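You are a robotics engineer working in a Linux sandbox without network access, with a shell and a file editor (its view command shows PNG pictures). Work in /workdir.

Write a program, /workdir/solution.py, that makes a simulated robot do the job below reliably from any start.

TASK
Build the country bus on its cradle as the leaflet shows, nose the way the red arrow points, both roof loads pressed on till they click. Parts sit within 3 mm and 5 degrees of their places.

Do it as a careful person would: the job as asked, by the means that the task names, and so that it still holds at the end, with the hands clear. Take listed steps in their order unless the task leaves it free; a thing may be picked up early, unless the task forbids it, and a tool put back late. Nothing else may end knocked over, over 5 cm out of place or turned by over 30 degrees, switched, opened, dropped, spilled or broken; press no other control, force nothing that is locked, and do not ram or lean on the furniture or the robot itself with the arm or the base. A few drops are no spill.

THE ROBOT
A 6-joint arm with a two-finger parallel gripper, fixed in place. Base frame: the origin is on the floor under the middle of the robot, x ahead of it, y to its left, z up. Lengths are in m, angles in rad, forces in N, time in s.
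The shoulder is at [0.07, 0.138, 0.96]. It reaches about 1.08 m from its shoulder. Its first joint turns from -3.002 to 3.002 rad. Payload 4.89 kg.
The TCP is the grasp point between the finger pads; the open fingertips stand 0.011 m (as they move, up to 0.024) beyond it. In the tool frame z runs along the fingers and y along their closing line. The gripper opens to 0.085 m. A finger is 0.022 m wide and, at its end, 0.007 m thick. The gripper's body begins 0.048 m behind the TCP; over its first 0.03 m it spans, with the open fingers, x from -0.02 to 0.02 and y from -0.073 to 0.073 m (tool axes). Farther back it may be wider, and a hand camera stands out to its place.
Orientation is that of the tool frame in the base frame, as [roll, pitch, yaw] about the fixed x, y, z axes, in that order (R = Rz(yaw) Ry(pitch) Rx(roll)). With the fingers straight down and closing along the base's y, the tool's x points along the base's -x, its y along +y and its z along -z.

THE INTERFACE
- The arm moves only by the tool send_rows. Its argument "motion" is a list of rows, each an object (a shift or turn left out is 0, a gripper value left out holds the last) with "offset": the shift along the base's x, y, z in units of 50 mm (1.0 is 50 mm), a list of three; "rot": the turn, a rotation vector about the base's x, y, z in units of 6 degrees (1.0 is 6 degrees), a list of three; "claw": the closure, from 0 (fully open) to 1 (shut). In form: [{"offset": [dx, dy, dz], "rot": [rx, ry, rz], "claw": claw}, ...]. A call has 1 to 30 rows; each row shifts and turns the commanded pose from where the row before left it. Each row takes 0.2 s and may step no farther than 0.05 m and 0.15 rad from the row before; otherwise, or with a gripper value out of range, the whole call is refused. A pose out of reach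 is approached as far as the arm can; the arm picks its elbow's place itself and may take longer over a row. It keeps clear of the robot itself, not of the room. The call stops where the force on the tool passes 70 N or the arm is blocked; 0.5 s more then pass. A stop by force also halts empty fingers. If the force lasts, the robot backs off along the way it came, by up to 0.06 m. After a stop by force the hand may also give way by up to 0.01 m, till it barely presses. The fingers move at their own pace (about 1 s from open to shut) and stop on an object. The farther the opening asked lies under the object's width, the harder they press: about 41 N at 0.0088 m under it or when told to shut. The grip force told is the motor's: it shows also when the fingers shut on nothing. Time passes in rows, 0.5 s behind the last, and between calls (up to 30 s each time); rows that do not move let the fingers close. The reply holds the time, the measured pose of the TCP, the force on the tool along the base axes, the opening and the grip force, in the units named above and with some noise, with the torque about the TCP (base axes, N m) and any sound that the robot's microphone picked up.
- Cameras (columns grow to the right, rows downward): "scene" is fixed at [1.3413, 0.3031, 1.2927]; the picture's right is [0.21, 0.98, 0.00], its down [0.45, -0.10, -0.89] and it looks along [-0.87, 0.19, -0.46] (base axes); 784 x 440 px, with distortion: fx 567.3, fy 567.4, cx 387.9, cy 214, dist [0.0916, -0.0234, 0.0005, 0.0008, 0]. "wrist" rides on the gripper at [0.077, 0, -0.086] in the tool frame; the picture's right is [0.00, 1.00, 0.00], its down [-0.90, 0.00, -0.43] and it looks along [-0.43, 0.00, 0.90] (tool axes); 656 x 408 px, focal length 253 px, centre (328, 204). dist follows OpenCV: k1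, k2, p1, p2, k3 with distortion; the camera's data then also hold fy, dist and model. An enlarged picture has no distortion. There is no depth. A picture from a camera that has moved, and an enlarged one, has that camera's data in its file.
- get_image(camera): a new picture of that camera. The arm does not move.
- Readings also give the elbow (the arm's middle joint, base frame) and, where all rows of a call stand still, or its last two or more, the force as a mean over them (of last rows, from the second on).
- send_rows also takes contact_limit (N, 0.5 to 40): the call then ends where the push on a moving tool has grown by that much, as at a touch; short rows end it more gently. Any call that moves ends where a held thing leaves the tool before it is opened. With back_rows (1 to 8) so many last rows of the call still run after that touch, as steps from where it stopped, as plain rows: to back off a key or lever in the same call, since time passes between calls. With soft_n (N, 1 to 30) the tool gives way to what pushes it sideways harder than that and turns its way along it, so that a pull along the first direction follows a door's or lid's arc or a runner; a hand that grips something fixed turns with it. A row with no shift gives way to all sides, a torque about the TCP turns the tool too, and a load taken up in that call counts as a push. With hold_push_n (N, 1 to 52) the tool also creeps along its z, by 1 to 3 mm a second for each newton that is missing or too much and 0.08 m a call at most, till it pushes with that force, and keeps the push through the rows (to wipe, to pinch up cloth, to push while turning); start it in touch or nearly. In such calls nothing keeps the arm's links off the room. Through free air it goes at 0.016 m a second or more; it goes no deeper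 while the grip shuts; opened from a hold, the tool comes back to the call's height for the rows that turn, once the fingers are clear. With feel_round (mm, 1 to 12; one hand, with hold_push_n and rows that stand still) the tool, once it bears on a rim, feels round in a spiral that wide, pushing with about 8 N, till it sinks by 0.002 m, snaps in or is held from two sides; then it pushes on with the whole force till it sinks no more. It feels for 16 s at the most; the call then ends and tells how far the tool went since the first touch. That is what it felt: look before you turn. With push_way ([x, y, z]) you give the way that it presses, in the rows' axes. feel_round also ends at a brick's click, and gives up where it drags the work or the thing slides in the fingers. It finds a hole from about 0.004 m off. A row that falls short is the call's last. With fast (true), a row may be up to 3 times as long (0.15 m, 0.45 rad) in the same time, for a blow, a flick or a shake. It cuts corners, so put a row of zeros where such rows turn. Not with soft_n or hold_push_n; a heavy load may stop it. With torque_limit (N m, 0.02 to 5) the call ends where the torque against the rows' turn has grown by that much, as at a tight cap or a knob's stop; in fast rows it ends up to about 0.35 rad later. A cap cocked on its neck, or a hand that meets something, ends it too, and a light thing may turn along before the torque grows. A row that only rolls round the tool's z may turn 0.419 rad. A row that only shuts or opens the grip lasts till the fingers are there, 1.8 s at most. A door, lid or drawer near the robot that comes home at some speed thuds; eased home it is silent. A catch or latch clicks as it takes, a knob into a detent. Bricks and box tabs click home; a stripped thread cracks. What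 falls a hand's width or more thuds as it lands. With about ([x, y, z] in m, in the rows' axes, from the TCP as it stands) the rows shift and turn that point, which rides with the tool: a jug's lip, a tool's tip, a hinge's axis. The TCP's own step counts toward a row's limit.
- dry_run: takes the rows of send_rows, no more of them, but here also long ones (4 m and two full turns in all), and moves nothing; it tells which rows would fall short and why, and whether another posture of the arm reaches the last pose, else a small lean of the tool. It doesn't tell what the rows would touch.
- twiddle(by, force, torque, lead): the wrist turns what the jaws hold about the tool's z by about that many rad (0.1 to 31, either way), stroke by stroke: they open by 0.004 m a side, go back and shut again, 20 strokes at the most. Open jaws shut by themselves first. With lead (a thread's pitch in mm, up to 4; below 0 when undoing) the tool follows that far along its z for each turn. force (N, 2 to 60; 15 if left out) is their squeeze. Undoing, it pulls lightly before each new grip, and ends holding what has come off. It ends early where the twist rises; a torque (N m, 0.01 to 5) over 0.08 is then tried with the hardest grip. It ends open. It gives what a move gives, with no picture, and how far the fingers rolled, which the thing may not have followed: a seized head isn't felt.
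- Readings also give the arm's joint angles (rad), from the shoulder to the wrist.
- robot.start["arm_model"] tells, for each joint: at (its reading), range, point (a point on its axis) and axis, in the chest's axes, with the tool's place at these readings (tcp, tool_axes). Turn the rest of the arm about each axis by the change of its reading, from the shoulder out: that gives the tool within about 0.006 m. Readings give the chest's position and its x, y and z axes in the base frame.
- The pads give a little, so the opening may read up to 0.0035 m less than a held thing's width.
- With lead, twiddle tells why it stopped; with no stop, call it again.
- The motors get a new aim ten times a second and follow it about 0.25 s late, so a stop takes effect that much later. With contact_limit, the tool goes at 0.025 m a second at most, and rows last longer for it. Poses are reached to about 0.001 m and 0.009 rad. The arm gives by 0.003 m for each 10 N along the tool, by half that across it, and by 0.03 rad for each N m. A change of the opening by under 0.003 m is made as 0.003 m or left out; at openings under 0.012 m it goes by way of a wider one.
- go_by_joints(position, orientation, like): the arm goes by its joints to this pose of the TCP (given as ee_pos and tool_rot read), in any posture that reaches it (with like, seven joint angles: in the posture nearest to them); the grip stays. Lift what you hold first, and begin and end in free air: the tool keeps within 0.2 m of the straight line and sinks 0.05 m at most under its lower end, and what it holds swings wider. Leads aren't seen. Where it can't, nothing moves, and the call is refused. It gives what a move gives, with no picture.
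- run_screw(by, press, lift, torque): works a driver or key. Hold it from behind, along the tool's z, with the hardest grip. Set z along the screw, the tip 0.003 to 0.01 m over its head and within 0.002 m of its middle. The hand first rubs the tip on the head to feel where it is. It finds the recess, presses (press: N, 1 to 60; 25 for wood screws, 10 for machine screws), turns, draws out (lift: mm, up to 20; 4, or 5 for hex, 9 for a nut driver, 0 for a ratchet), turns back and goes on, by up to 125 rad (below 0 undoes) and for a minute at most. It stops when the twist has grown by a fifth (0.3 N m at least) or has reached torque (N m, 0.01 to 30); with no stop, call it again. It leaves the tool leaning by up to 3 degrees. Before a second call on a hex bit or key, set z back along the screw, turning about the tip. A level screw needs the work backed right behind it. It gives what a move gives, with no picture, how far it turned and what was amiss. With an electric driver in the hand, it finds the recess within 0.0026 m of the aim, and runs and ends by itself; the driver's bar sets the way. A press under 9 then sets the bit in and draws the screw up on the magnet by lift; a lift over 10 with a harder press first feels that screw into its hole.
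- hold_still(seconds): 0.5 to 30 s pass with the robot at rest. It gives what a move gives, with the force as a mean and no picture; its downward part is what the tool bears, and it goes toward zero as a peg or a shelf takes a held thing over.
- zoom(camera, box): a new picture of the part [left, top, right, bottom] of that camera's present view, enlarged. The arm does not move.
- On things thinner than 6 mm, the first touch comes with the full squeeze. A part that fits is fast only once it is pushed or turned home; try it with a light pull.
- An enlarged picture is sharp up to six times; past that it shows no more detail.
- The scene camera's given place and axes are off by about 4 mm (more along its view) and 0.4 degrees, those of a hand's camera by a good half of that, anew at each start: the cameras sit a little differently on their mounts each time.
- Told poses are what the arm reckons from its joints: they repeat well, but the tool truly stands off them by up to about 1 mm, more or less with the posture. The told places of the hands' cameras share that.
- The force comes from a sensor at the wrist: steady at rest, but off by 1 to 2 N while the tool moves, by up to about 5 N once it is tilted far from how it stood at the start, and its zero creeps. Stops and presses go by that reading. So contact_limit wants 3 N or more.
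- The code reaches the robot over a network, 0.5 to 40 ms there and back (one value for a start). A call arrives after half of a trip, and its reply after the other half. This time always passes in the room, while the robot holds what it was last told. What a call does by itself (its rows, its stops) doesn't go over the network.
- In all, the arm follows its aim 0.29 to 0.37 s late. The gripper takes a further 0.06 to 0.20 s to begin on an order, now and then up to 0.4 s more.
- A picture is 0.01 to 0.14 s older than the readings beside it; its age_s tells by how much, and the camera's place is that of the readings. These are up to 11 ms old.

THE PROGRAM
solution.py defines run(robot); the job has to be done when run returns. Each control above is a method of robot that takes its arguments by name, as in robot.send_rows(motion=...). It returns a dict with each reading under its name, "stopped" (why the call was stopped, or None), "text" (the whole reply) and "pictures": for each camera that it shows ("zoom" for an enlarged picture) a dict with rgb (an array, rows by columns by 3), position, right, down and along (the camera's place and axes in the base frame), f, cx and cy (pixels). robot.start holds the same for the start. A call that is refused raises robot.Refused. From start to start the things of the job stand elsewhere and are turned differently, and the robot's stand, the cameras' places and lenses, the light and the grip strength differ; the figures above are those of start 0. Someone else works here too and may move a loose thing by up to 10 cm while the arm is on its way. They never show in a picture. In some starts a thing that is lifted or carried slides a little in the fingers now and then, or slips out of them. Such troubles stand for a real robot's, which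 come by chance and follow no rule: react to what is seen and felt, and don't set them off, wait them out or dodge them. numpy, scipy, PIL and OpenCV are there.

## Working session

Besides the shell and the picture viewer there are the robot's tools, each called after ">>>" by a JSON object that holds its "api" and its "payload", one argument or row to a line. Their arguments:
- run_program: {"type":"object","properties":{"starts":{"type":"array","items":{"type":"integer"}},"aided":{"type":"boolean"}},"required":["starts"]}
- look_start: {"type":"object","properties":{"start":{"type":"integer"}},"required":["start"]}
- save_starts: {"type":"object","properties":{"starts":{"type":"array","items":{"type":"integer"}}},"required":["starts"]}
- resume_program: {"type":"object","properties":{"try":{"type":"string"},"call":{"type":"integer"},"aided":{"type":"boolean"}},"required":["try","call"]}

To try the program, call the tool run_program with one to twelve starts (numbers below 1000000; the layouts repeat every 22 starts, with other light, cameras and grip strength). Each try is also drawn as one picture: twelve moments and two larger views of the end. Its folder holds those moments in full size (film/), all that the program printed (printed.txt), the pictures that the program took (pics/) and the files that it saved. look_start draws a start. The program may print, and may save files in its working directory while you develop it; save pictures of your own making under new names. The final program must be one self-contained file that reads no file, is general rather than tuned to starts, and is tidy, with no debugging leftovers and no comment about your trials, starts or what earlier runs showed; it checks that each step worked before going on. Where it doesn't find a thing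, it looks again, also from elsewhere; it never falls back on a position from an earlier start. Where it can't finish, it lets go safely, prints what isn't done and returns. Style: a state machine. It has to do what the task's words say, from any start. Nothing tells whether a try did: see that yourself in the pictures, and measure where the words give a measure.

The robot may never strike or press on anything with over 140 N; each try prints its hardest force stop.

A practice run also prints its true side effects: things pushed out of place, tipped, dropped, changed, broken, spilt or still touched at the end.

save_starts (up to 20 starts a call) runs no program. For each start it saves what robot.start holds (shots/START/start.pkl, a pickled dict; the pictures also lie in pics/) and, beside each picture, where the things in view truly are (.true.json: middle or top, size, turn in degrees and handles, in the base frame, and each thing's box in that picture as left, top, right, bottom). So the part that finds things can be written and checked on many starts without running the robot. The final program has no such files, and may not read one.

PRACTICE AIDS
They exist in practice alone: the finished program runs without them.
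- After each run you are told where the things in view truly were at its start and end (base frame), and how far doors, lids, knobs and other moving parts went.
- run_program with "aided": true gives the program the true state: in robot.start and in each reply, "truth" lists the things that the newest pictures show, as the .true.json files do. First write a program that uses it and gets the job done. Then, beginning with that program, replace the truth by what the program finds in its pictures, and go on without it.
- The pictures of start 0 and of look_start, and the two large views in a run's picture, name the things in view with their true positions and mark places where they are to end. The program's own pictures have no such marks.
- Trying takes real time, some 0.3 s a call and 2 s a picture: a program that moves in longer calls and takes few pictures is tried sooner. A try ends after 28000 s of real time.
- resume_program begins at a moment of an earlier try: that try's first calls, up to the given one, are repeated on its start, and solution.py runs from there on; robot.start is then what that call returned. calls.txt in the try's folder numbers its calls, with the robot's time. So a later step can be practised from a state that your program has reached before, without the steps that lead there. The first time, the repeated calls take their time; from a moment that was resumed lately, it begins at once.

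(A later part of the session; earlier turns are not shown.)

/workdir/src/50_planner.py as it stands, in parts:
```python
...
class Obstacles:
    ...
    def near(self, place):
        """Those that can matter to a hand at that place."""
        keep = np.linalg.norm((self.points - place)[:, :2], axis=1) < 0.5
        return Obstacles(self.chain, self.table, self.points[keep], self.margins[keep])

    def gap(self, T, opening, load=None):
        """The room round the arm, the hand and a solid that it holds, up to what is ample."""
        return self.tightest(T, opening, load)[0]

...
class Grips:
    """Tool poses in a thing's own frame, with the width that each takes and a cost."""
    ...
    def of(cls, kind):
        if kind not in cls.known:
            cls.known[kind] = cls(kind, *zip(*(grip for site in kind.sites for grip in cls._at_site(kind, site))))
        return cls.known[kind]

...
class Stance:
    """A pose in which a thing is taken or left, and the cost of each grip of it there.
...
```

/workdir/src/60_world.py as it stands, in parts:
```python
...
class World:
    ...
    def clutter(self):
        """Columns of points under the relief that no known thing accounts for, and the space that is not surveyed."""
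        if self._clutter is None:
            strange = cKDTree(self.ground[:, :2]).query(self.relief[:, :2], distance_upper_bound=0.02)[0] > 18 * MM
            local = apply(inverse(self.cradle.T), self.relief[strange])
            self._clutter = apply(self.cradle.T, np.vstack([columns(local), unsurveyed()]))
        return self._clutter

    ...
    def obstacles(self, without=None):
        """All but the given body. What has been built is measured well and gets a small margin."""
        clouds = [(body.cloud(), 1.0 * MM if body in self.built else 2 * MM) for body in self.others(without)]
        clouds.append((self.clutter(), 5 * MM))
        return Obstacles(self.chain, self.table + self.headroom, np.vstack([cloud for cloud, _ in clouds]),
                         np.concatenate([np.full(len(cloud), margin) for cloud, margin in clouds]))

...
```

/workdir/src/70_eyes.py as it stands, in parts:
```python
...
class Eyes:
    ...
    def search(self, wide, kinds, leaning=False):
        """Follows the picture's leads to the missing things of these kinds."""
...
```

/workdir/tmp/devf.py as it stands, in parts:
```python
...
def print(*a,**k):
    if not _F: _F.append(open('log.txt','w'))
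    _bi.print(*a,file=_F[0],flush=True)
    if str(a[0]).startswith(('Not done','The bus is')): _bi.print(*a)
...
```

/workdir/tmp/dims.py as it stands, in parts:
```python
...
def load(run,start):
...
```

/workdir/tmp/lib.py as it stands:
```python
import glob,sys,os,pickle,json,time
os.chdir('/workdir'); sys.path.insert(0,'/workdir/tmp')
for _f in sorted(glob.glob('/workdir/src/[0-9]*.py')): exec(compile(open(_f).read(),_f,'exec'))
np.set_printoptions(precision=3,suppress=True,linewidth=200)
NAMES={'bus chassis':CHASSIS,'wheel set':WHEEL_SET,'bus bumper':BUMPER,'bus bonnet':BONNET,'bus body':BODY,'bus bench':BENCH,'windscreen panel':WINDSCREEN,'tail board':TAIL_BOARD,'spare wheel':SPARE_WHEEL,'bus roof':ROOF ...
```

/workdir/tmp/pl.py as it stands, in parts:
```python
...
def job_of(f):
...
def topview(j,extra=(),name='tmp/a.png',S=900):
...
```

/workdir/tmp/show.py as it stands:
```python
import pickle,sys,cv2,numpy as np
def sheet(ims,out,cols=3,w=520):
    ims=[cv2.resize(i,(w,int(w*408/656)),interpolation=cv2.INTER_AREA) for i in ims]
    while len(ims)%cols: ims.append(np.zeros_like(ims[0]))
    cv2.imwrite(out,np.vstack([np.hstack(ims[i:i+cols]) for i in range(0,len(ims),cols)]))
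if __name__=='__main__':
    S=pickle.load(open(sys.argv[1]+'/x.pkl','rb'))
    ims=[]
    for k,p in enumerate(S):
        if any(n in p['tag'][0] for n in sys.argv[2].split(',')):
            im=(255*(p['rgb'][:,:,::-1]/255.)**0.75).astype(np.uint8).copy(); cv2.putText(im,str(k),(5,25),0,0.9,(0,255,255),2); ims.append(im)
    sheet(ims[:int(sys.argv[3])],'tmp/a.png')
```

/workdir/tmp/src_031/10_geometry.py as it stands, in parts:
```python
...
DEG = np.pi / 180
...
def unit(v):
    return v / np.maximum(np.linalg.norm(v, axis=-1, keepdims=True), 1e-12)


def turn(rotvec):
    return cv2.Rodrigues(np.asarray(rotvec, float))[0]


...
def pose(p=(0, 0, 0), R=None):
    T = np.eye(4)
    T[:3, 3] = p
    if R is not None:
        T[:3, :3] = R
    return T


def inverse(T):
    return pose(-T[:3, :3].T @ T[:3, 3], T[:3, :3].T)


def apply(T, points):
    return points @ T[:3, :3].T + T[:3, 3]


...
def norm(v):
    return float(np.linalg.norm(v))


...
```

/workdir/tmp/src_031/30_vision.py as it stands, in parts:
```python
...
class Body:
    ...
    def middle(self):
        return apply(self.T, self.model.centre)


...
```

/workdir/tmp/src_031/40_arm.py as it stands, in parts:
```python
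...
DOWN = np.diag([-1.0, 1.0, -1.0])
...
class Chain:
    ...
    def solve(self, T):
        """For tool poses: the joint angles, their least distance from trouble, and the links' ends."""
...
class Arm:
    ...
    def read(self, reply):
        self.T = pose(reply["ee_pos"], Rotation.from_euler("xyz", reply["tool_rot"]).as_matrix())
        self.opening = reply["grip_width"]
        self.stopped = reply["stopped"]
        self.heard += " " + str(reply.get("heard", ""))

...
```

View /workdir/runs/034_start201/film.png

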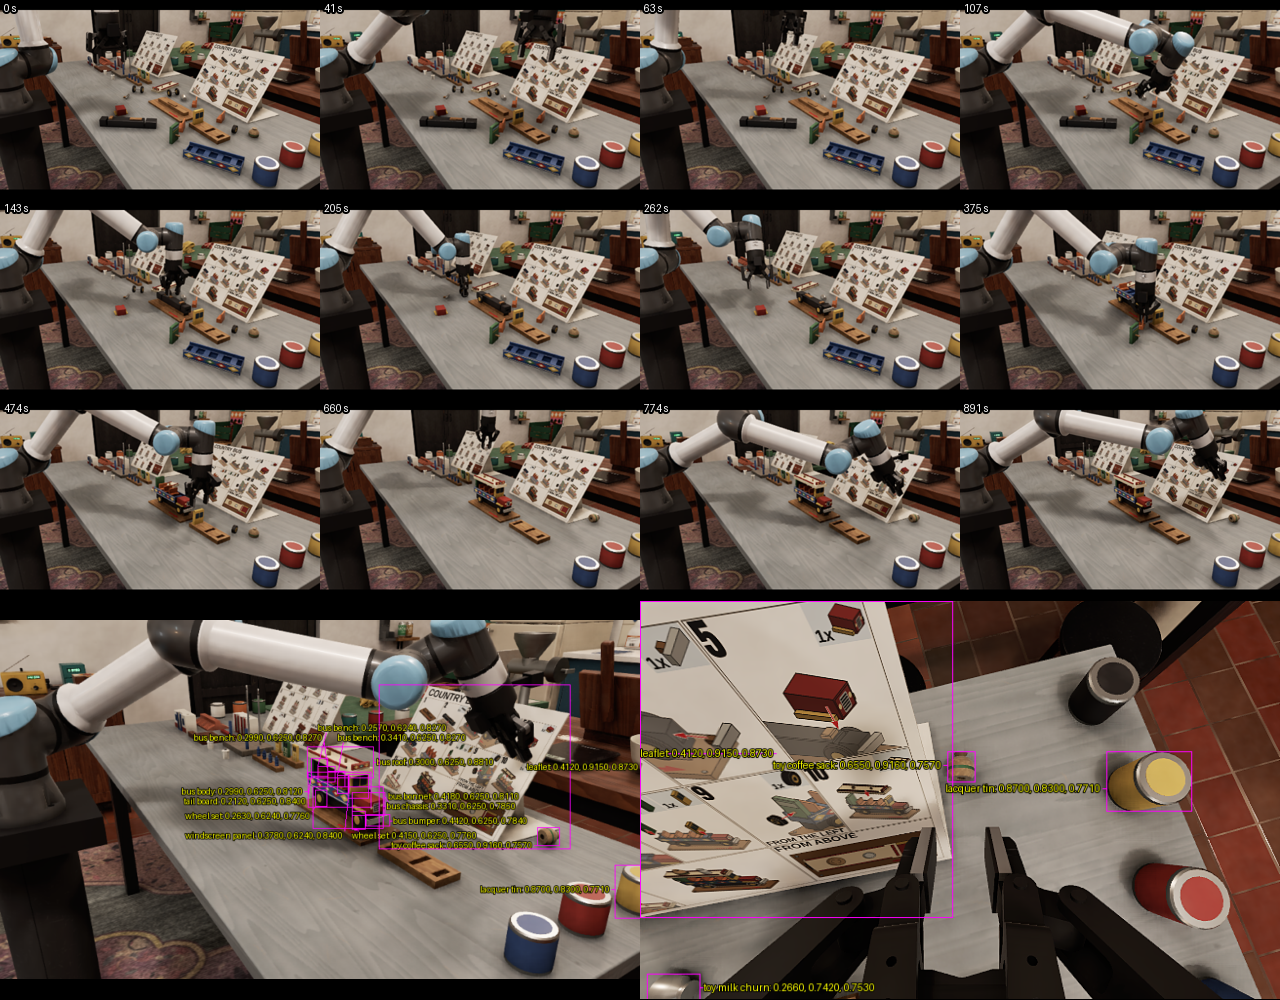

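```bash
cd /workdir && cat src/50_planner.py; ls runs/034_start201/snap | tail -22 | tr '\n' ' '
```

```text
# ---------------------------------------------------------------- keeping clear

AMPLE = 20 * MM
LINK_RADIUS = 52 * MM
EASY_REACH = 0.6


class Obstacles:
    """The table's level and points on all that stands on it, each with a margin to keep from it."""

    def __init__(self, chain, table, points, margins):
        self.chain, self.table = chain, table
        self.points, self.margins = points.astype(np.float32), margins.astype(np.float32)
        self.tree = cKDTree(points)

    def near(self, place):
        """Those that can matter to a hand at that place."""
        keep = np.linalg.norm((self.points - place)[:, :2], axis=1) < 0.5
        return Obstacles(self.chain, self.table, self.points[keep], self.margins[keep])

    def gap(self, T, opening, load=None):
        """The room round the arm, the hand and a solid that it holds, up to what is ample."""
        return self.tightest(T, opening, load)[0]

    def tightest(self, T, opening, load=None):
        """The gap, and the point that is nearest to the hand if that is what sets it."""
        hand, links = HandShape.at(opening), self.chain.solve(T)[2]
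        corners = hand.corners if load is None else np.vstack([hand.corners, load.corners])
        bones = np.linspace(links[:-1], links[1:], 9).reshape(-1, 3)
        room = min(AMPLE, (corners @ T[2, :3]).min() + T[2, 3] - self.table - 1.5 * MM,
                   min(bones[:, 2].min() - self.table, self.tree.query(bones, distance_upper_bound=0.1)[0].min()) - LINK_RADIUS)
        if room < 0:
            return room, None
        local = (self.points - T[:3, 3].astype(np.float32)) @ T[:3, :3].astype(np.float32)
        close = np.flatnonzero(inside(local, corners.min(0), corners.max(0)))
        local, culprit = local[close], None
        folded = np.c_[local[:, 0], np.abs(local[:, 1]), local[:, 2]]
        for solid, points in [(solid, folded) for solid in hand.half] + ([(load, local)] if load else []):
            which = np.flatnonzero(inside(points, solid.low, solid.high))
            gaps = solid.depth(points[which]) - self.margins[close[which]]
            if gaps.min(initial=room) < room:
                room, culprit = gaps.min(), self.points[close[which[np.argmin(gaps)]]]
        return room, culprit

    def blocks_view(self, eye, target, spare):
        """Whether something stands on the line of sight, up to the spare distance from its end."""
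        line = np.linspace(eye, target + unit(eye - target) * spare, 40)
        return self.tree.query(line, distance_upper_bound=0.01)[0].min() < 6 * MM


def inside(points, low, high, margin=AMPLE + 5 * MM):
    """Which of the points are within the margin of the box."""
    result = np.ones(len(points), bool)
    for k in (2, 0, 1):
        result &= np.abs(points[:, k] - (low[k] + high[k]) / 2) < (high[k] - low[k]) / 2 + margin
    return result


def transit(obstacles, start, end, opening, load=None):
    """The lowest clear path that rises from the start, swings over and comes down on the end.

    A long one stays high enough to pass over a loose part that is not where it is thought to be.
    """
    chain, spare, aloft = obstacles.chain, 10 * MM if load is None else 18 * MM, copy.copy(obstacles)
    if norm((end - start)[:2, 3]) > 50 * MM:
        aloft.table += 40 * MM

    def within_reach(T):
        outward = unit((T[:3, 3] - chain.base) * [1, 1, 0])
        tries = np.array([shifted(T, outward * k * 3 * MM) for k in sorted(range(-50, 25), key=abs)])
        return tries[np.argmax(chain.reaches(tries))]

    def rise(T, height):
        """Poses straight up from T as far as the arm reaches there, and from then on along the edge of its reach."""
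        steps = [shifted(T, Z * up) for up in np.linspace(0, max(0.0, height - T[2, 3]), 11)[1:]]
        straight = np.argmin(np.r_[chain.reaches(np.array(steps)), False])
        return [within_reach(step) for step in steps[max(straight - 1, 0):]]

    least_slack = min(0.04, chain.solve(start)[1] - 0.02)
    for height in min(start[2, 3], end[2, 3]) + np.array([0, 15, 30, 45, 60, 80, 100, 130, 170, 220, 300]) * MM:
        up, down = rise(start, height), rise(end, height)
        over = [up[-1]] + [within_reach(T) for T in chain.arc(up[-1], down[-1])]
        if chain.solve(np.array(over))[1].min() > least_slack and all(aloft.gap(T, opening, load) > spare for T in over) \
                and all(obstacles.gap(T, opening, load) > 0 for T in up[1:] + down[1:]):
            return up[:-1] + over + down[-2::-1] + [end]
    raise NoWay("there is no clear way for the arm")


def way_out(T):
    """The direction, as nearly up as can be, in which open fingers slide off what is between them."""
    return unit(Z - T[:3, 1] * T[2, 1])


def hover(obstacles, T, way, opening, load=None):
    """The nearest pose that way from T with room to spare all round."""
    for rise in np.arange(0, 0.35, 5 * MM):
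        if obstacles.gap(shifted(T, way * rise), opening, load) > (12 * MM if load is None else 18 * MM):
            return shifted(T, way * rise)
    raise NoWay("there is no room over the place")


def fingertips_on(obstacles, now, point, way, opening):
    """A clear tool pose in which the fingertips touch the point, or straddle it if open, to push it that way."""
    downward = way[2] < -0.5
    ahead = unit((point - obstacles.chain.base) * [1, 1, 0]) if downward else way
    corners = np.array(list(itertools.product((-1, 1), (-1, 1), [1]))) * [11 * MM, opening / 2 + 7 * MM, tip_reach(opening)]
    for lean in np.array([0, 8, 16, 24, 36, 48] if downward else [25, 15, 35, 8, 45]) * DEG:
        axes = [turn(np.cross(ahead, Z) * lean) @ turn(Z * (np.arctan2(ahead[1], ahead[0]) + yaw * DEG)) @ DOWN
                for yaw in range(0, 360, 15 if downward else 45)]
        for R in sorted(axes, key=lambda R: norm(rotvec(R @ now[:3, :3].T))):
            tips = corners @ R.T
            T = pose(point - tips[tips @ way > (tips @ way).max() - 3.5 * MM].mean(0), R)
            ends = np.array([T, shifted(T, -15 * MM * way), shifted(T, 40 * MM * Z - 15 * MM * way)])
            if obstacles.chain.solve(ends)[1].min() > 0.1 and min(obstacles.gap(end, opening) for end in ends) > 3 * MM:
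                return T
    raise NoWay("there is no clear way to press there")


def way_into_the_open(obstacles, tool, cloud, length):
    """The level shift of that length which frees a thing most, with the tool riding on it."""
    walls = cKDTree(obstacles.points[obstacles.points[:, 2] > cloud[:, 2].min() + 3 * MM])

    def merit(shift):
        room = [min(walls.query(cloud[::5] + shift * share)[0].min(), length) for share in (0.2, 0.5, 1)]
        return sum(room) - 0.5 * abs(norm((tool[:3, 3] + shift - obstacles.chain.base)[:2]) - EASY_REACH)

    for shift in sorted((T[:3, 0] * length for T in turns(Z, 16)), key=merit, reverse=True):
        path = [shifted(tool, shift * share) for share in (0.3, 0.6, 1)]
        if all(obstacles.chain.reaches(T) and obstacles.gap(T, 0) > 0 for T in path):
            return shift
    raise NoWay("there is no way into the open")


SIGHT = turn(-Y * 10 * DEG) @ Z


def viewpoint(obstacles, now, opening, target, distance, wanted, size, lengthwise=np.zeros(3)):
    """A clear tool pose from which the camera sees the target, near one of the wanted directions.

    The picture's long side is laid lengthwise where that is given.
    """
    options = []
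    for yaw, lean, share in itertools.product(range(0, 360, 15), (-35, -20, -10, 0, 10, 20, 30, 40), (1, 1.25, 1.6)):
        R = turn(Z * yaw * DEG) @ turn(-Y * lean * DEG) @ DOWN
        cost = np.arccos((np.array(wanted) @ R @ SIGHT).max().clip(-1, 1)) * 4 + abs(lean) / 60 + 2 * (share - 1)
        cost += norm(np.cross(R[:, 1], lengthwise))
        options.append((cost, pose(target - R @ (SIGHT * distance * share + LENS[:3, 3]), R)))
    costs, poses = (np.array(column) for column in zip(*options))
    joints, slack, _ = obstacles.chain.solve(poses)
    costs += 0.3 * np.abs(joints[:, 5] - obstacles.chain.solve(now)[0][5]) + 2 * np.maximum(0.3 - slack, 0)
    for k in np.argsort(costs):
        T = poses[k]
        if slack[k] > 0.1 and obstacles.gap(T, opening) > 15 * MM \
                and not obstacles.blocks_view(apply(T, LENS[:3, 3]), target, size):
            return T
    raise NoWay("there is no clear place to look from")


# ---------------------------------------------------------------- choosing grips

def openings_for(width):
    return [max(width + spare * MM, 14 * MM) for spare in (14, 9, 5)]


class Grips:
    """Tool poses in a thing's own frame, with the width that each takes and a cost."""
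    known = {}

    def __init__(self, kind, poses, widths, costs):
        self.kind, self.poses, self.widths = kind, np.array(poses), np.array(widths)
        self.costs, self.spares = np.array(costs, np.float32), {}

    @classmethod
    def of(cls, kind):
        if kind not in cls.known:
            cls.known[kind] = cls(kind, *zip(*(grip for site in kind.sites for grip in cls._at_site(kind, site))))
        return cls.known[kind]

    @classmethod
    def as_held(cls, kind, in_hand, width):
        """The one grip in which the thing is held now."""
        grips = cls(kind, [inverse(in_hand)], [width], [0.0])
        grips.spares[0] = openings_for(width)
        return grips

    @staticmethod
    def _at_site(kind, site):
        at, width, y = np.array(site.at) * MM, site.width * MM, site.axis
        grid = np.array(list(itertools.product(np.arange(-39, 40, 2) * MM, repeat=2))) @ [np.roll(y, 1), np.roll(y, 2)]
        solid = [kind.model.colour_at(at + grid + s * y * (width / 2 - 0.8 * MM)) != "" for s in (-1, 1)]
        face, rows = grid[solid[0] & solid[1]], []
        spare = np.zeros((1, 3))
        if site.curved:
            across = np.cross(unit(rotvec(kind.twins[1])), y)
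            spare = np.array([across, -across]) * 3.5 * MM
            face = face - np.outer(face @ across, across)
        for angle in range(0, 360, 10):
            z = turn(y * angle * DEG) @ np.roll(y, 1)
            x = np.cross(y, z)
            for bite, side in itertools.product((10, 7, 4, 2, -1), (0, -4, 4, -8, 8)):
                points = (face + spare[:, None]) / MM
                area = 4 * np.sum(((np.abs(points @ x - side) < 11) & (np.abs(points @ z - bite + 18) < 18)).all(0))
                tcp = at + x * side * MM + z * (bite * MM - tip_reach(width))
                rows += [(pose(tcp, np.array([s * x, s * y, z]).T), area, abs(side) / 20 + (10 - bite) / 30) for s in (-1, 1)]
        best = min(250, max(area for _, area, _ in rows))
        return [(T, width, site.cost + cost + 2 * max(0, 1 - area / best) ** 2)
                for T, area, cost in rows if area > 0.18 * best]

    def clears(self, T, opening):
        """Whether the hand, at that pose in the thing's frame, is clear of the thing."""
        local = apply(inverse(T), self.kind.model.cloud)
        local[:, 1] = np.abs(local[:, 1])
        return all(solid.depth(local[inside(local, solid.low, solid.high, MM)]).min(initial=1) > 0.7 * MM
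                   for solid in HandShape.at(opening).half)

    def openings(self, grip):
        """The openings, widest first, with which the hand gets round the thing for that grip."""
        if grip not in self.spares:
            T, width = self.poses[grip], self.widths[grip]
            closes = self.clears(T, width + 3 * MM)
            self.spares[grip] = [opening for opening in openings_for(width) if closes and self.clears(T, opening)]
            if not self.spares[grip]:
                self.costs[grip] = np.inf
        return self.spares[grip]


class Stance:
    """A pose in which a thing is taken or left, and the cost of each grip of it there.

    The costs begin as bounds from reach and lean alone; settle adds the check for room.
    A thing that is left on an edge falls into another stance, its sequel.
    """

    def __init__(self, grips, T, obstacles, standoff=np.zeros(3), cost=0.0, sequel=None):
        self.grips, self.T, self.obstacles, self.standoff, self.cost = grips, T, obstacles, standoff, cost
        self.frames, self.opening, self.sequel = T @ grips.kind.twins, {}, sequel or self
        x, y, z = (self.frames[:, 2, :3] @ grips.poses[:, :3, k].T for k in range(3))
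        height = self.frames[:, 2, :] @ grips.poses[:, :, 3].T - obstacles.table
        tips = height + z * tip_reach(grips.widths) - 11 * MM * np.abs(x) - (grips.widths / 2 + 9 * MM) * np.abs(y)
        housing = height - 72 * MM * z + np.minimum(112 * MM * x, -54 * MM * x)
        twin, grip = np.nonzero((z < -0.15) & (np.abs(y) < 0.88) & (tips > 1.5 * MM) & (housing > 5 * MM))
        tools = self.frames[twin] @ grips.poses[grip]
        lifted = tools + pose(standoff + Z * 40 * MM) - np.eye(4)
        slack = np.minimum(obstacles.chain.solve(tools)[1], obstacles.chain.solve(lifted)[1])
        lean = np.arccos(-z[twin, grip].clip(-1, 1))
        self.costs = np.full(z.shape, np.inf, np.float32)
        self.costs[twin, grip] = np.where(
            slack > 0.06, 0.5 * (lean / (30 * DEG)) ** 2 + 6 * y[twin, grip] ** 2 + 3 * np.maximum(0.3 - slack, 0), np.inf)
        self.best = self.costs.min(0)

    def shun(self, failures):
        """Makes the grips dear that put the tool much where it was when something failed."""
        for T in failures:
            tools = inverse(T) @ self.frames[:, None] @ self.grips.poses
            turned = np.arccos(((np.trace(tools[..., :3, :3], axis1=2, axis2=3) - 1) / 2).clip(-1, 1))
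            self.costs += 2 * ((turned < 25 * DEG) & (np.linalg.norm(tools[..., :3, 3], axis=2) < 20 * MM))
        self.best = self.costs.min(0)
        return self

    def tool(self, grip):
        """The tool's pose and opening for a grip that has been settled."""
        twin = int(np.argmin(self.costs[:, grip]))
        return self.frames[twin] @ self.grips.poses[grip], self.opening[twin, grip]

    def settle(self, grip):
        """The grip's true cost here, found by checking its cheapest ways for room."""
        while True:
            twin = int(np.argmin(self.costs[:, grip]))
            if (twin, grip) in self.opening or np.isinf(self.costs[twin, grip]):
                self.best[grip] = self.costs[twin, grip]
                return self.best[grip]
            penalty, self.opening[twin, grip] = self._room(self.frames[twin], grip)
            self.costs[twin, grip] += penalty

    def _room(self, frame, grip):
        """A cost for the want of room round the hand, and the opening that has the least."""
        T, width, gap = frame @ self.grips.poses[grip], self.grips.widths[grip], self.obstacles.gap
        if not self.grips.openings(grip):
            return np.inf, None
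        room, culprit = self.obstacles.tightest(T, width)
        if room <= 0:
            self._rule_out(culprit)
            return np.inf, None
        room, options = min(room, gap(shifted(T, self.standoff), width)), [(np.inf, None)]
        for opening in self.grips.openings(grip):
            least = min(room, gap(T, opening))
            cost = max(0, 1 - least / (5 * MM)) ** 2 + 0.6 * max(0, 1 - (opening - width) / (14 * MM))
            above = [shifted(T, way_out(T) * rise * MM) for rise in (12, 30, 55, 80)]
            if least > 0 and cost < options[-1][0] and all(
                    gap(A, opening) > 0 and self.grips.clears(inverse(frame) @ A, opening) for A in above):
                options.append((cost, opening))
        return options[-1]

    def _rule_out(self, point):
        """Drops every grip in which the hand would stand where that point is."""
        if point is None:
            return
        for width in np.unique(self.grips.widths):
            twin, grip = np.nonzero(np.isfinite(self.costs) & (self.grips.widths == width))
            seen = np.einsum("kij,ki->kj", self.frames[:, :3, :3], point - self.frames[:, :3, 3])[twin]
            local = np.einsum("kij,ki->kj", self.grips.poses[grip, :3, :3], seen - self.grips.poses[grip, :3, 3])
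            local[:, 1] = np.abs(local[:, 1])
            hit = np.any([solid.depth(local) < 0.8 * MM for solid in HandShape.at(width).half], 0)
            self.costs[twin[hit], grip[hit]] = np.inf
        self.best = self.costs.min(0)


REGRASP_COST = 5.0


def cheapest_route(grips, start, stops, goal):
    """The cost of the cheapest way from start to goal by the stops, and its (stance, grip, stance) legs."""
    onward, via = [grips.costs + goal.best], [None]
    leave, take = np.array([stop.best for stop in stops]), np.array([stop.sequel.best for stop in stops])
    for _ in range(2 if stops else 0):
        via.append((take + onward[-1]).min(1) + [REGRASP_COST + stop.cost for stop in stops])
        onward.append(grips.costs + (leave + via[-1][:, None].astype(np.float32)).min(0))
    totals = np.array(onward) + start.best
    hops, grip = np.unravel_index(np.argmin(totals), totals.shape)
    cost, legs = totals[hops, grip], []
    for left in range(hops, 0, -1):
        stop = stops[int(np.argmin(leave[:, grip] + via[left]))]
        legs.append((start, int(grip), stop))
        start, grip = stop.sequel, np.argmin(stop.sequel.best + onward[left - 1])
    return cost, legs + [(start, int(grip), goal)]


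def best_route(grips, start, stops, goal):
    """A cheap route that has room all along, as its cost and its first leg."""
    best, patience = (np.inf, None), 0.0
    for _ in range(1500):
        cost, legs = cheapest_route(grips, start, stops, goal)
        if cost + patience >= best[0]:
            break
        cost = -REGRASP_COST
        for here, grip, there in legs:
            cost += there.settle(grip) + there.cost + REGRASP_COST
            cost += here.settle(grip) + grips.costs[grip] if np.isfinite(cost) else 0
        if cost < best[0]:
            best = cost, legs[0]
        patience += 0.005 * np.isfinite(best[0])
    return best
0396_held.pkl 0404_plan.pkl 0481_plan.pkl 0488_plan.pkl 0495_plan.pkl 0502_plan.pkl 0509_plan.pkl 0516_plan.pkl 0523_plan.pkl 0530_plan.pkl 0537_plan.pkl 0544_plan.pkl 0551_plan.pkl 0558_plan.pkl 0565_plan.pkl 0572_plan.pkl 0579_plan.pkl 0586_plan.pkl 0593_plan.pkl 0597_plan.pkl 0604_plan.pkl relief.pkl 
```

```bash
cd /workdir && cat > tmp/t42.py <<'EOF'
exec(open('/workdir/tmp/pl.py').read())
j=job_of('runs/034_start201/snap/0488_plan.pkl'); w=j.world; b=j.body
topview(j)
print('base',w.chain.base,'r',norm((b.middle()-w.chain.base)[:2]),'flange',w.chain.flange,w.chain.upper,w.chain.fore,w.chain.wrist,w.chain.side)
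g=Grips.of(b.kind); ob=w.obstacles(b)
st=Stance(g,b.T,ob.near(b.middle()))
print('grips in reach',np.isfinite(st.best).sum(),'of',len(st.best),st.best.min())
c=w.clutter(); d=np.linalg.norm((c-b.middle())[:,:2],axis=1)
for r in (.02,.03,.04,.05,.07,.1): 
    k=d<r; print(r,k.sum(),(c[k,2]-w.table).max() if k.any() else None)
# reach against lean
out=unit((b.middle()-w.chain.base)*[1,1,0])
for lean in range(20,85,5):
    R=turn(np.cross(out,Z)*lean*DEG)@turn(Z*np.arctan2(out[1],out[0]))@DOWN
    best=None
    for yaw in range(0,360,15):
        T=pose(b.middle(),R@turn(Z*yaw*DEG)); sl=w.chain.solve(T)[1]; gp=ob.gap(T,.05)
        if sl>0.06 and (best is None or gp>best[0]): best=(gp,yaw,sl)
    print(lean,best, R[:,2])
EOF
OMP_NUM_THREADS=1 python3 tmp/t42.py; grep -n "SACK" -A12 src/20_models.py | head -60
```

```text
base [0.06 0.   0.96] r 1.091835376793515 flange 0.2420900069796164 0.4250331127747676 0.3919493910917538 0.10005183650410847 0.13401706144272638
grips in reach 0 of 3148 inf
0.02 0 None
0.03 0 None
0.04 0 None
0.05 0 None
0.07 0 None
0.1 8 0.06405205550419613
20 None [ 0.187  0.286 -0.94 ]
25 None [ 0.231  0.354 -0.906]
30 None [ 0.273  0.419 -0.866]
35 None [ 0.313  0.48  -0.819]
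40 None [ 0.351  0.538 -0.766]
45 None [ 0.386  0.592 -0.707]
50 None [ 0.418  0.642 -0.643]
55 None [ 0.447  0.686 -0.574]
60 None [ 0.473  0.725 -0.5  ]
65 None [ 0.495  0.759 -0.423]
70 None [ 0.513  0.787 -0.342]
75 None [ 0.528  0.809 -0.259]
80 None [ 0.538  0.825 -0.174]
182:SACK = Kind(
183-    "sack",
184-    [Lathe([(0, 15.7), (3, 17.9), (10, 18.3), (18, 18), (24, 14.1), (27.5, 11.2), (29, 6.3), (33.5, 9)], "tan", rounded=True),
185-     Lathe([(8.5, 18.35), (12.5, 18.35)], "any")],
186-    "tan", round_twins(Z), step=1.5, sites=[Site((0, 0, 12), Y, 36, 0, True), Site((0, 0, 16.8), Z, 33.5, 1.0)])
187-
188-CHURN = Kind(
189-    "churn",
190-    [Lathe([(0, 13), (20, 13), (28.6, 6.9), (32, 6.9)], "silver", rounded=True), Lathe([(32, 10), (35, 10)], "silver")],
191-    "silver", round_twins(Z), step=1.5, sites=[Site((0, 0, 12), Y, 26, 0, True), Site((0, 0, 17.5), Z, 35, 1.0)])
192-
193:KIT = [CHASSIS, BODY, ROOF, BENCH, BONNET, WINDSCREEN, TAIL_BOARD, WHEEL_SET, SPARE_WHEEL, SACK, BUMPER, CHURN]
```

View /workdir/tmp/a.png

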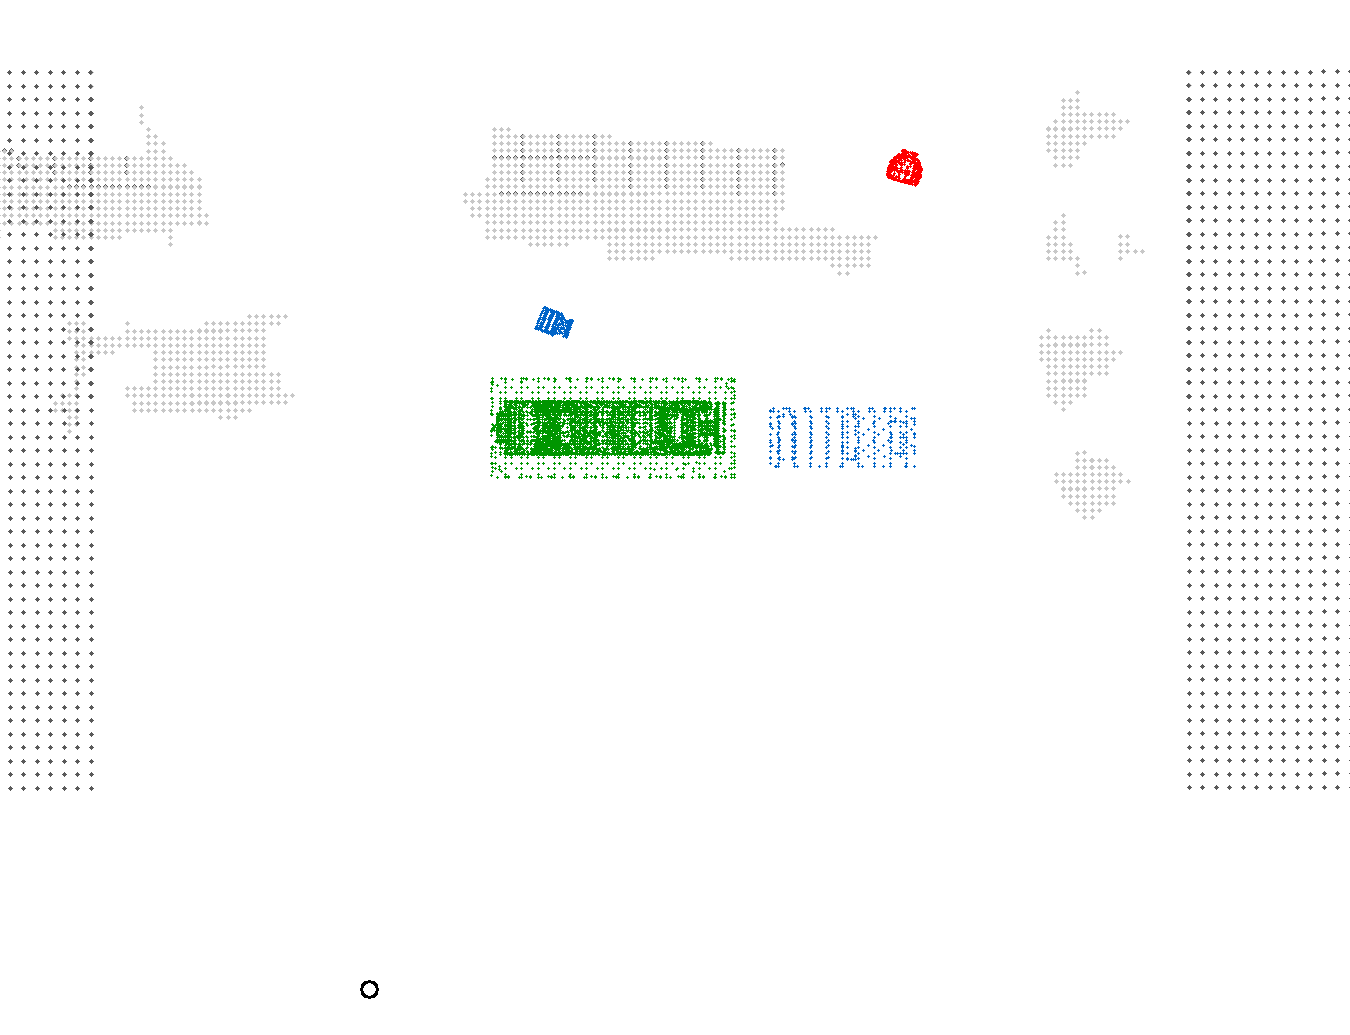

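```bash
cd /workdir && cat > tmp/t43.py <<'EOF'
import glob,re,numpy as np
rows=[]
for f in sorted(glob.glob('/workdir/runs/0[123]*_start*/log.txt')):
    L=open(f).read().split('\n')
    for i,l in enumerate(L):
        m=re.search(r'forget (.*) \[(.*)\]',l)
        if m and any('left the' in x for x in L[max(0,i-4):i]):
            inj=any('injected' in x for x in L[max(0,i-5):i])
            k=m.group(1); p=np.array(m.group(2).split(),float); q=None
            for x in L[i+1:i+14]:
                n=re.search(r'inspect '+k+r' True q \S+ \[(.*?)\]',x)
                if n: q=np.array(n.group(1).split(),float); break
            rows.append((k,p[2]-755,None if q is None else np.linalg.norm((q-p)[:2]),inj,f.split('/')[3]))
for k in sorted({r[0] for r in rows}):
    print(f'{k:12s}',' '.join(f"{r[1]:.0f}:{'?' if r[2] is None else round(r[2])}{'i' if r[3] else ''}" for r in sorted((r for r in rows if r[0]==k),key=lambda r:r[1])))
print(len(rows),sum(r[3] for r in rows))
EOF
python3 tmp/t43.py
```

```text
bench        109:?i 111:90i 111:88i 112:10i 112:30i 115:138i 116:48i 117:20i 117:14i 117:65i 117:74 118:62i 118:141i 118:105i 118:29 118:32 118:108i 118:44i 118:?i 118:134 118:481i 118:67 118:10i 118:15i 118:47 118:266i 118:62i 118:115i 119:84i 119:53i 119:98 119:?i 119:132i 119:?i 119:13 119:71 119:86i 119:131i 147:101i
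body         109:1i 109:?i 112:10 112:9 112:21 112:20i 114:21i 141:43i 142:47i
bonnet       75:47i 82:?i 83:145 89:75i 89:56 89:144i 90:38i 90:27 90:24i 90:43i 90:50i 90:43i 90:32 90:96i 90:155i 91:27 91:8i 91:42i
bumper       78:94i 82:23i 83:20i 83:22i 83:107i 83:8 83:70i 84:139i 84:87 85:44i 172:29i
chassis      58:81i 59:1i 59:10i 60:133i 74:41i 74:58i 74:21i 74:27i 75:24i 75:13 75:118i 75:15 75:27i 94:128i
churn        153:129i 180:?i 181:4i 233:31i
roof         122:1 126:6 148:9 180:? 180:24i 180:?i 181:?i 181:28i
sack         175:?i 183:?i 184:180i 184:184 185:15
spare wheel  48:89i 72:82i 113:31 154:88i 154:0i 180:? 181:94i 182:156i 182:21i 183:14i 183:71i
tail board   18:?i 159:113i 160:80i 160:48i 160:136i 160:157i 160:187i 161:113i 161:105i 161:78 183:85i
wheel set    78:40i 79:93i 80:49 80:19i 82:115i 83:90i 83:172i 83:124i 84:48i 87:?i 88:158i 89:126i 95:17i 96:110i 96:9 96:164i 96:10i 97:173i 97:16i 97:11i 97:38 97:44 97:27i
windscreen   122:123i 130:?i 136:?i 136:181i 137:?i 137:?i 137:83i 137:?i
161 127
```

```bash
cd /workdir && cat src/37_stereo.py; python3 - <<'EOF'
import json,glob
for s in (3,):
    for f in glob.glob(f'/workdir/shots/{s}/pics/*.true.json'):
        d=json.load(open(f))
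        items=d if isinstance(d,list) else d.get('things',d)
        for t in items:
            if 'leaflet' in str(t.get('name','')): print(f,t)
EOF
ls runs/034_start201; ls tmp | tr '\n' ' '
```

```text
# ---------------------------------------------------------------- depth from two pictures

def stereo_points(left, right, level):
    """Points on what stands above the level, from two pictures taken side by side at one height."""
    eye, base = left.camera()[:3, 3], right.camera()[:3, 3] - left.camera()[:3, 3]
    cell, size = 2 * MM, np.array([900, 700])
    ahead = unit(base * [1, 1, 0])
    middle = left.on_level(left.centre, level)
    grid = np.dstack(np.meshgrid(*[(np.arange(n) - n / 2) * cell for n in size])) @ [ahead, np.cross(Z, ahead)] + middle
    views, usable = [], []
    for picture in (left, right):
        pixels = picture.project(grid)[0]
        views.append(sample(picture.rgb, pixels))
        usable.append(sample(1 - explained(picture, ()), pixels) > 0.99)
    matcher = cv2.StereoSGBM_create(minDisparity=-16, numDisparities=80, blockSize=5, P1=300, P2=2400, disp12MaxDiff=1,
                                    uniquenessRatio=15, speckleWindowSize=40, speckleRange=1)
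    shift = matcher.compute(*views).astype(np.float32) / 16
    rows, columns = np.indices(shift.shape, np.float32)
    partner = np.dstack([columns - shift, rows]) + 0.5
    smooth = [cv2.GaussianBlur(view.astype(np.float32), (0, 0), 0.8) for view in views]
    contrast = cv2.blur(np.abs(cv2.Sobel(smooth[0], cv2.CV_32F, 1, 0, scale=1 / 8)).max(2), (5, 5))
    mismatch = cv2.blur(np.abs(smooth[0] - sample(smooth[1], partner)).max(2), (5, 5))
    sure = cv2.erode((usable[0] & (sample(usable[1].astype(np.uint8), partner) > 0)).astype(np.uint8), np.ones((7, 7))) > 0
    sure &= (shift > 0.3) & (contrast > 5) & (mismatch < 4 + 0.45 * contrast)
    share = norm(base) / (norm(base) + shift[sure] * cell)
    return eye + (grid[sure] - eye) * share[:, None]
calls.txt
film
film.png
log.txt
ov
pics
printed.txt
snap
solution.py
a.png a0.png a1.png b.png b0.png b1.png c1.py camstats.npy cand0.pkl cand1.pkl cs.pkl cs.py cs2.py d1.py d2.py d3.py dev.py devf.py devres.py dims.py e1.py e2.py e3.py e4.py e5.py ed.py emu.py ev.sh feat0.pkl feat1.pkl force.py gt.pkl gt.py lay.py lay0.png lay1.png leads.pkl lib.py m0.png m12.png m18.png m6.png mont.py o0 o0.txt o1 o1.txt o2.txt paints.pkl params.json pl.py pm.py poses.pkl q0.txt q1.txt rect.py res.py sh.py show.py src_017 src_019 src_026 src_027 src_031 t1.py t10.py t11.py t11_old.txt t12.py t13.py t14.py t15.py t16.py t17.py t18.py t19.py t2.py t20.py t21.py t22.py t23.py t24.py t25.py t26.py t27.py t28.py t29.py t3.py t30.py t31.py t32.py t33.py t4.py t40.py t41.py t42.py t43.py t44.py t45.py t46.py t5.py t6.py t7.py t8.py t9.py tints.pkl tr.py tr.sh v1.py 
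```

```bash
cd /workdir && ls shots/3 shots/3/pics; python3 - <<'EOF'
import json,glob
for f in sorted(glob.glob('/workdir/shots/*/pics/*.true.json')+glob.glob('/workdir/shots/*/*.true.json')):
    s=open(f).read()
    if 'leaflet' in s:
        d=json.loads(s); items=d if isinstance(d,list) else next(v for v in d.values() if isinstance(v,list))
        for t in items:
            if 'leaflet' in str(t): print(f.split('/')[3],str(t)[:260])
EOF
head -30 tmp/t44.py | cut -c1-220; head -20 tmp/t45.py | cut -c1-220
```

```text
shots/3:
pics
start.pkl

shots/3/pics:
000_scene.json
000_scene.png
000_scene.true.json
000_wrist.json
000_wrist.png
000_wrist.true.json
1061 {'name': 'leaflet', 'centre': [0.43, 0.869, 0.873], 'size': [0.42, 0.193, 0.265], 'yaw': 5.0, 'tilt': 0, 'foot_top_z': [0.74, 1.005], 'box': [481, 98, 754, 333]}
1061 {'name': 'leaflet', 'centre': [0.43, 0.869, 0.873], 'size': [0.42, 0.193, 0.265], 'yaw': 5.0, 'tilt': 0, 'foot_top_z': [0.74, 1.005], 'box': [462, 27, 656, 390]}
1062 {'name': 'leaflet', 'centre': [0.326, 0.932, 0.873], 'size': [0.42, 0.193, 0.265], 'yaw': 0.0, 'tilt': 0, 'foot_top_z': [0.74, 1.005], 'box': [-25, 86, 244, 310]}
1062 {'name': 'leaflet', 'centre': [0.326, 0.932, 0.873], 'size': [0.42, 0.193, 0.265], 'yaw': 0.0, 'tilt': 0, 'foot_top_z': [0.74, 1.005], 'box': [505, 0, 656, 366]}
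1076 {'name': 'leaflet', 'centre': [0.388, 0.851, 0.873], 'size': [0.42, 0.193, 0.265], 'yaw': -2.0, 'tilt': 0, 'foot_top_z': [0.74, 1.005], 'box': [140, 12, 384, 241]}
1076 {'name': 'leaflet', 'centre': [0.388, 0.851, 0.873], 'size': [0.42, 0.193, 0.265], 'yaw': -2.0, 'tilt': 0, 'foot_top_z': [0.74, 1.005], 'box': [449, 0, 656, 408]}
5 {'name': 'leaflet', 'centre': [0.43, 0.869, 0.873], 'size': [0.42, 0.193, 0.265], 'yaw': 5.0, 'tilt': 0, 'foot_top_z': [0.74, 1.005], 'box': [433, 81, 690, 287]}
5 {'name': 'leaflet', 'centre': [0.43, 0.869, 0.873], 'size': [0.42, 0.193, 0.265], 'yaw': 5.0, 'tilt': 0, 'foot_top_z': [0.74, 1.005], 'box': [459, 48, 656, 408]}
6 {'name': 'leaflet', 'centre': [0.326, 0.932, 0.873], 'size': [0.42, 0.193, 0.265], 'yaw': 0.0, 'tilt': 0, 'foot_top_z': [0.74, 1.005], 'box': [473, 115, 647, 270]}
6 {'name': 'leaflet', 'centre': [0.326, 0.932, 0.873], 'size': [0.42, 0.193, 0.265], 'yaw': 0.0, 'tilt': 0, 'foot_top_z': [0.74, 1.005], 'box': [460, 70, 656, 408]}
exec(open('/workdir/tmp/pl.py').read())
for f in sorted(glob.glob('runs/02[3-9]_*/snap/relief.pkl')):
    ps=sorted(glob.glob(os.path.dirname(f)+'/*_plan.pkl'))
    if not ps: continue
    j=job_of(ps[0]); w=j.world
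    rack=[b for b in w.bodies if b.kind is RACK]
    B=list(w.bodies)
    out=[]
    spots={'ws':apply(w.cradle.T,np.array([.1926,-.0097,0]))}
    for b in B:
        if b.kind is TAIL_BOARD: spots['tb']=b.middle()
    w.ground=w.cradle.cloud()[::7]; w._clutter=None
    cl=w.clutter()
        n=np.linalg.norm(cl[:,:2]-p[:2],axis=1)<0.03
        out.append(f'{k} {(cl[n,2].max()-w.table)*1e3 if n.any() else 0:.0f}')
    print(f.split('/')[1],out,'rack' if rack else 'NO RACK', 'ws' if any(b.kind is WINDSCREEN for b in B) else 'NO WS')
exec(open('/workdir/tmp/pl.py').read())
seen={}
for f in sorted(glob.glob('runs/0[23][0-9]_*/snap/relief.pkl'))[::-1]:
    s=int(f.split('/')[1].split('start')[1]); ps=sorted(glob.glob(os.path.dirname(f)+'/*_plan.pkl'))
    if s%22 in seen or not ps: continue
    try: j=job_of(ps[-1])
    except Exception as e: continue
    w=j.world
    if len(j.undone())>1: continue
    seen[s%22]=1
    j.body.T=j.seat(j.steps[-1]); w.built.append(j.body); j.steps[-1].body=j.body
    out=[]
    for step in (j.steps[3],j.steps[11]):
        way=-unit(j.standoff(step)); cloud=step.body.cloud(); front=cloud[cloud@way<(cloud@way).min()+0.5*MM]
        try:
            tool=fingertips_on(w.obstacles(step.body),j.arm.T,front.mean(0),way)
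            ready=shifted(tool,-15*MM*way); over=hover(w.obstacles(),ready,Z,0.)
            transit(w.obstacles(),j.arm.T,over,0.)
            R=w.cradle.T[:3,:3].T@tool[:3,:3]
            tips=np.array(list(itertools.product((-11*MM,11*MM),(-7*MM,7*MM),[tip_reach(0)]))); tp=(apply(tool,tips)-front.mean(0))@w.cradle.T[:3,:3]*1e3
```

```bash
cd /workdir && cat > tmp/t47.py <<'EOF'
exec(open('/workdir/tmp/pl.py').read())
LF={11:(.924,.365,-44),15:(.354,.862,-4),17:(.411,.864,-2),18:(.5,.872,-43),19:(.321,.915,4),20:(.388,.851,-2),21:(.366,.965,5),0:(.349,.859,7),1:(.42,.87,3),2:(.425,.87,0),3:(.412,.915,-4),4:(.451,.974,-2),5:(.43,.869,5),6:(.326,.932,0)}
ims=[]
for f in sorted(glob.glob('runs/0[23][0-9]_*/snap/relief.pkl'))[::-1]:
    s=int(f.split('/')[1].split('start')[1]); ps=sorted(glob.glob(os.path.dirname(f)+'/*_plan.pkl'))
    if s%22 not in LF or not ps or len(ims)>=24 or f.split('/')[1][:3]<'029': continue
    j=job_of(ps[0]); w=j.world; x,y,a=LF[s%22]; L=pose([x,y,.74],turn(Z*a*DEG))
    c=apply(inverse(L),w.clutter()); r=apply(inverse(L),w.relief)
    S=700; im=np.full((330,420,3),255,np.uint8); px=lambda u,v:(int((u+.3)*S),int((.30-v)*S))
    k=(np.abs(c[:,0])<.3)&(np.abs(c[:,1])<.13)
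    for p in c[k]: cv2.circle(im,px(p[0],p[2]),2,(190,190,190),-1)
    k=(np.abs(r[:,0])<.3)&(np.abs(r[:,1])<.13)
    for p in r[k][::3]: cv2.circle(im,px(p[0],p[2]),0,(200,0,0),-1)
    cv2.rectangle(im,px(-.21,0),px(.21,.265),(0,0,255),1)
    cv2.putText(im,str(s),(3,15),0,.5,(0,0,0),1)
    ims.append(im[:220])
sheet(ims,'/workdir/tmp/a.png',4,380)
EOF
OMP_NUM_THREADS=1 python3 tmp/t47.py
```

```text
(no output)
```

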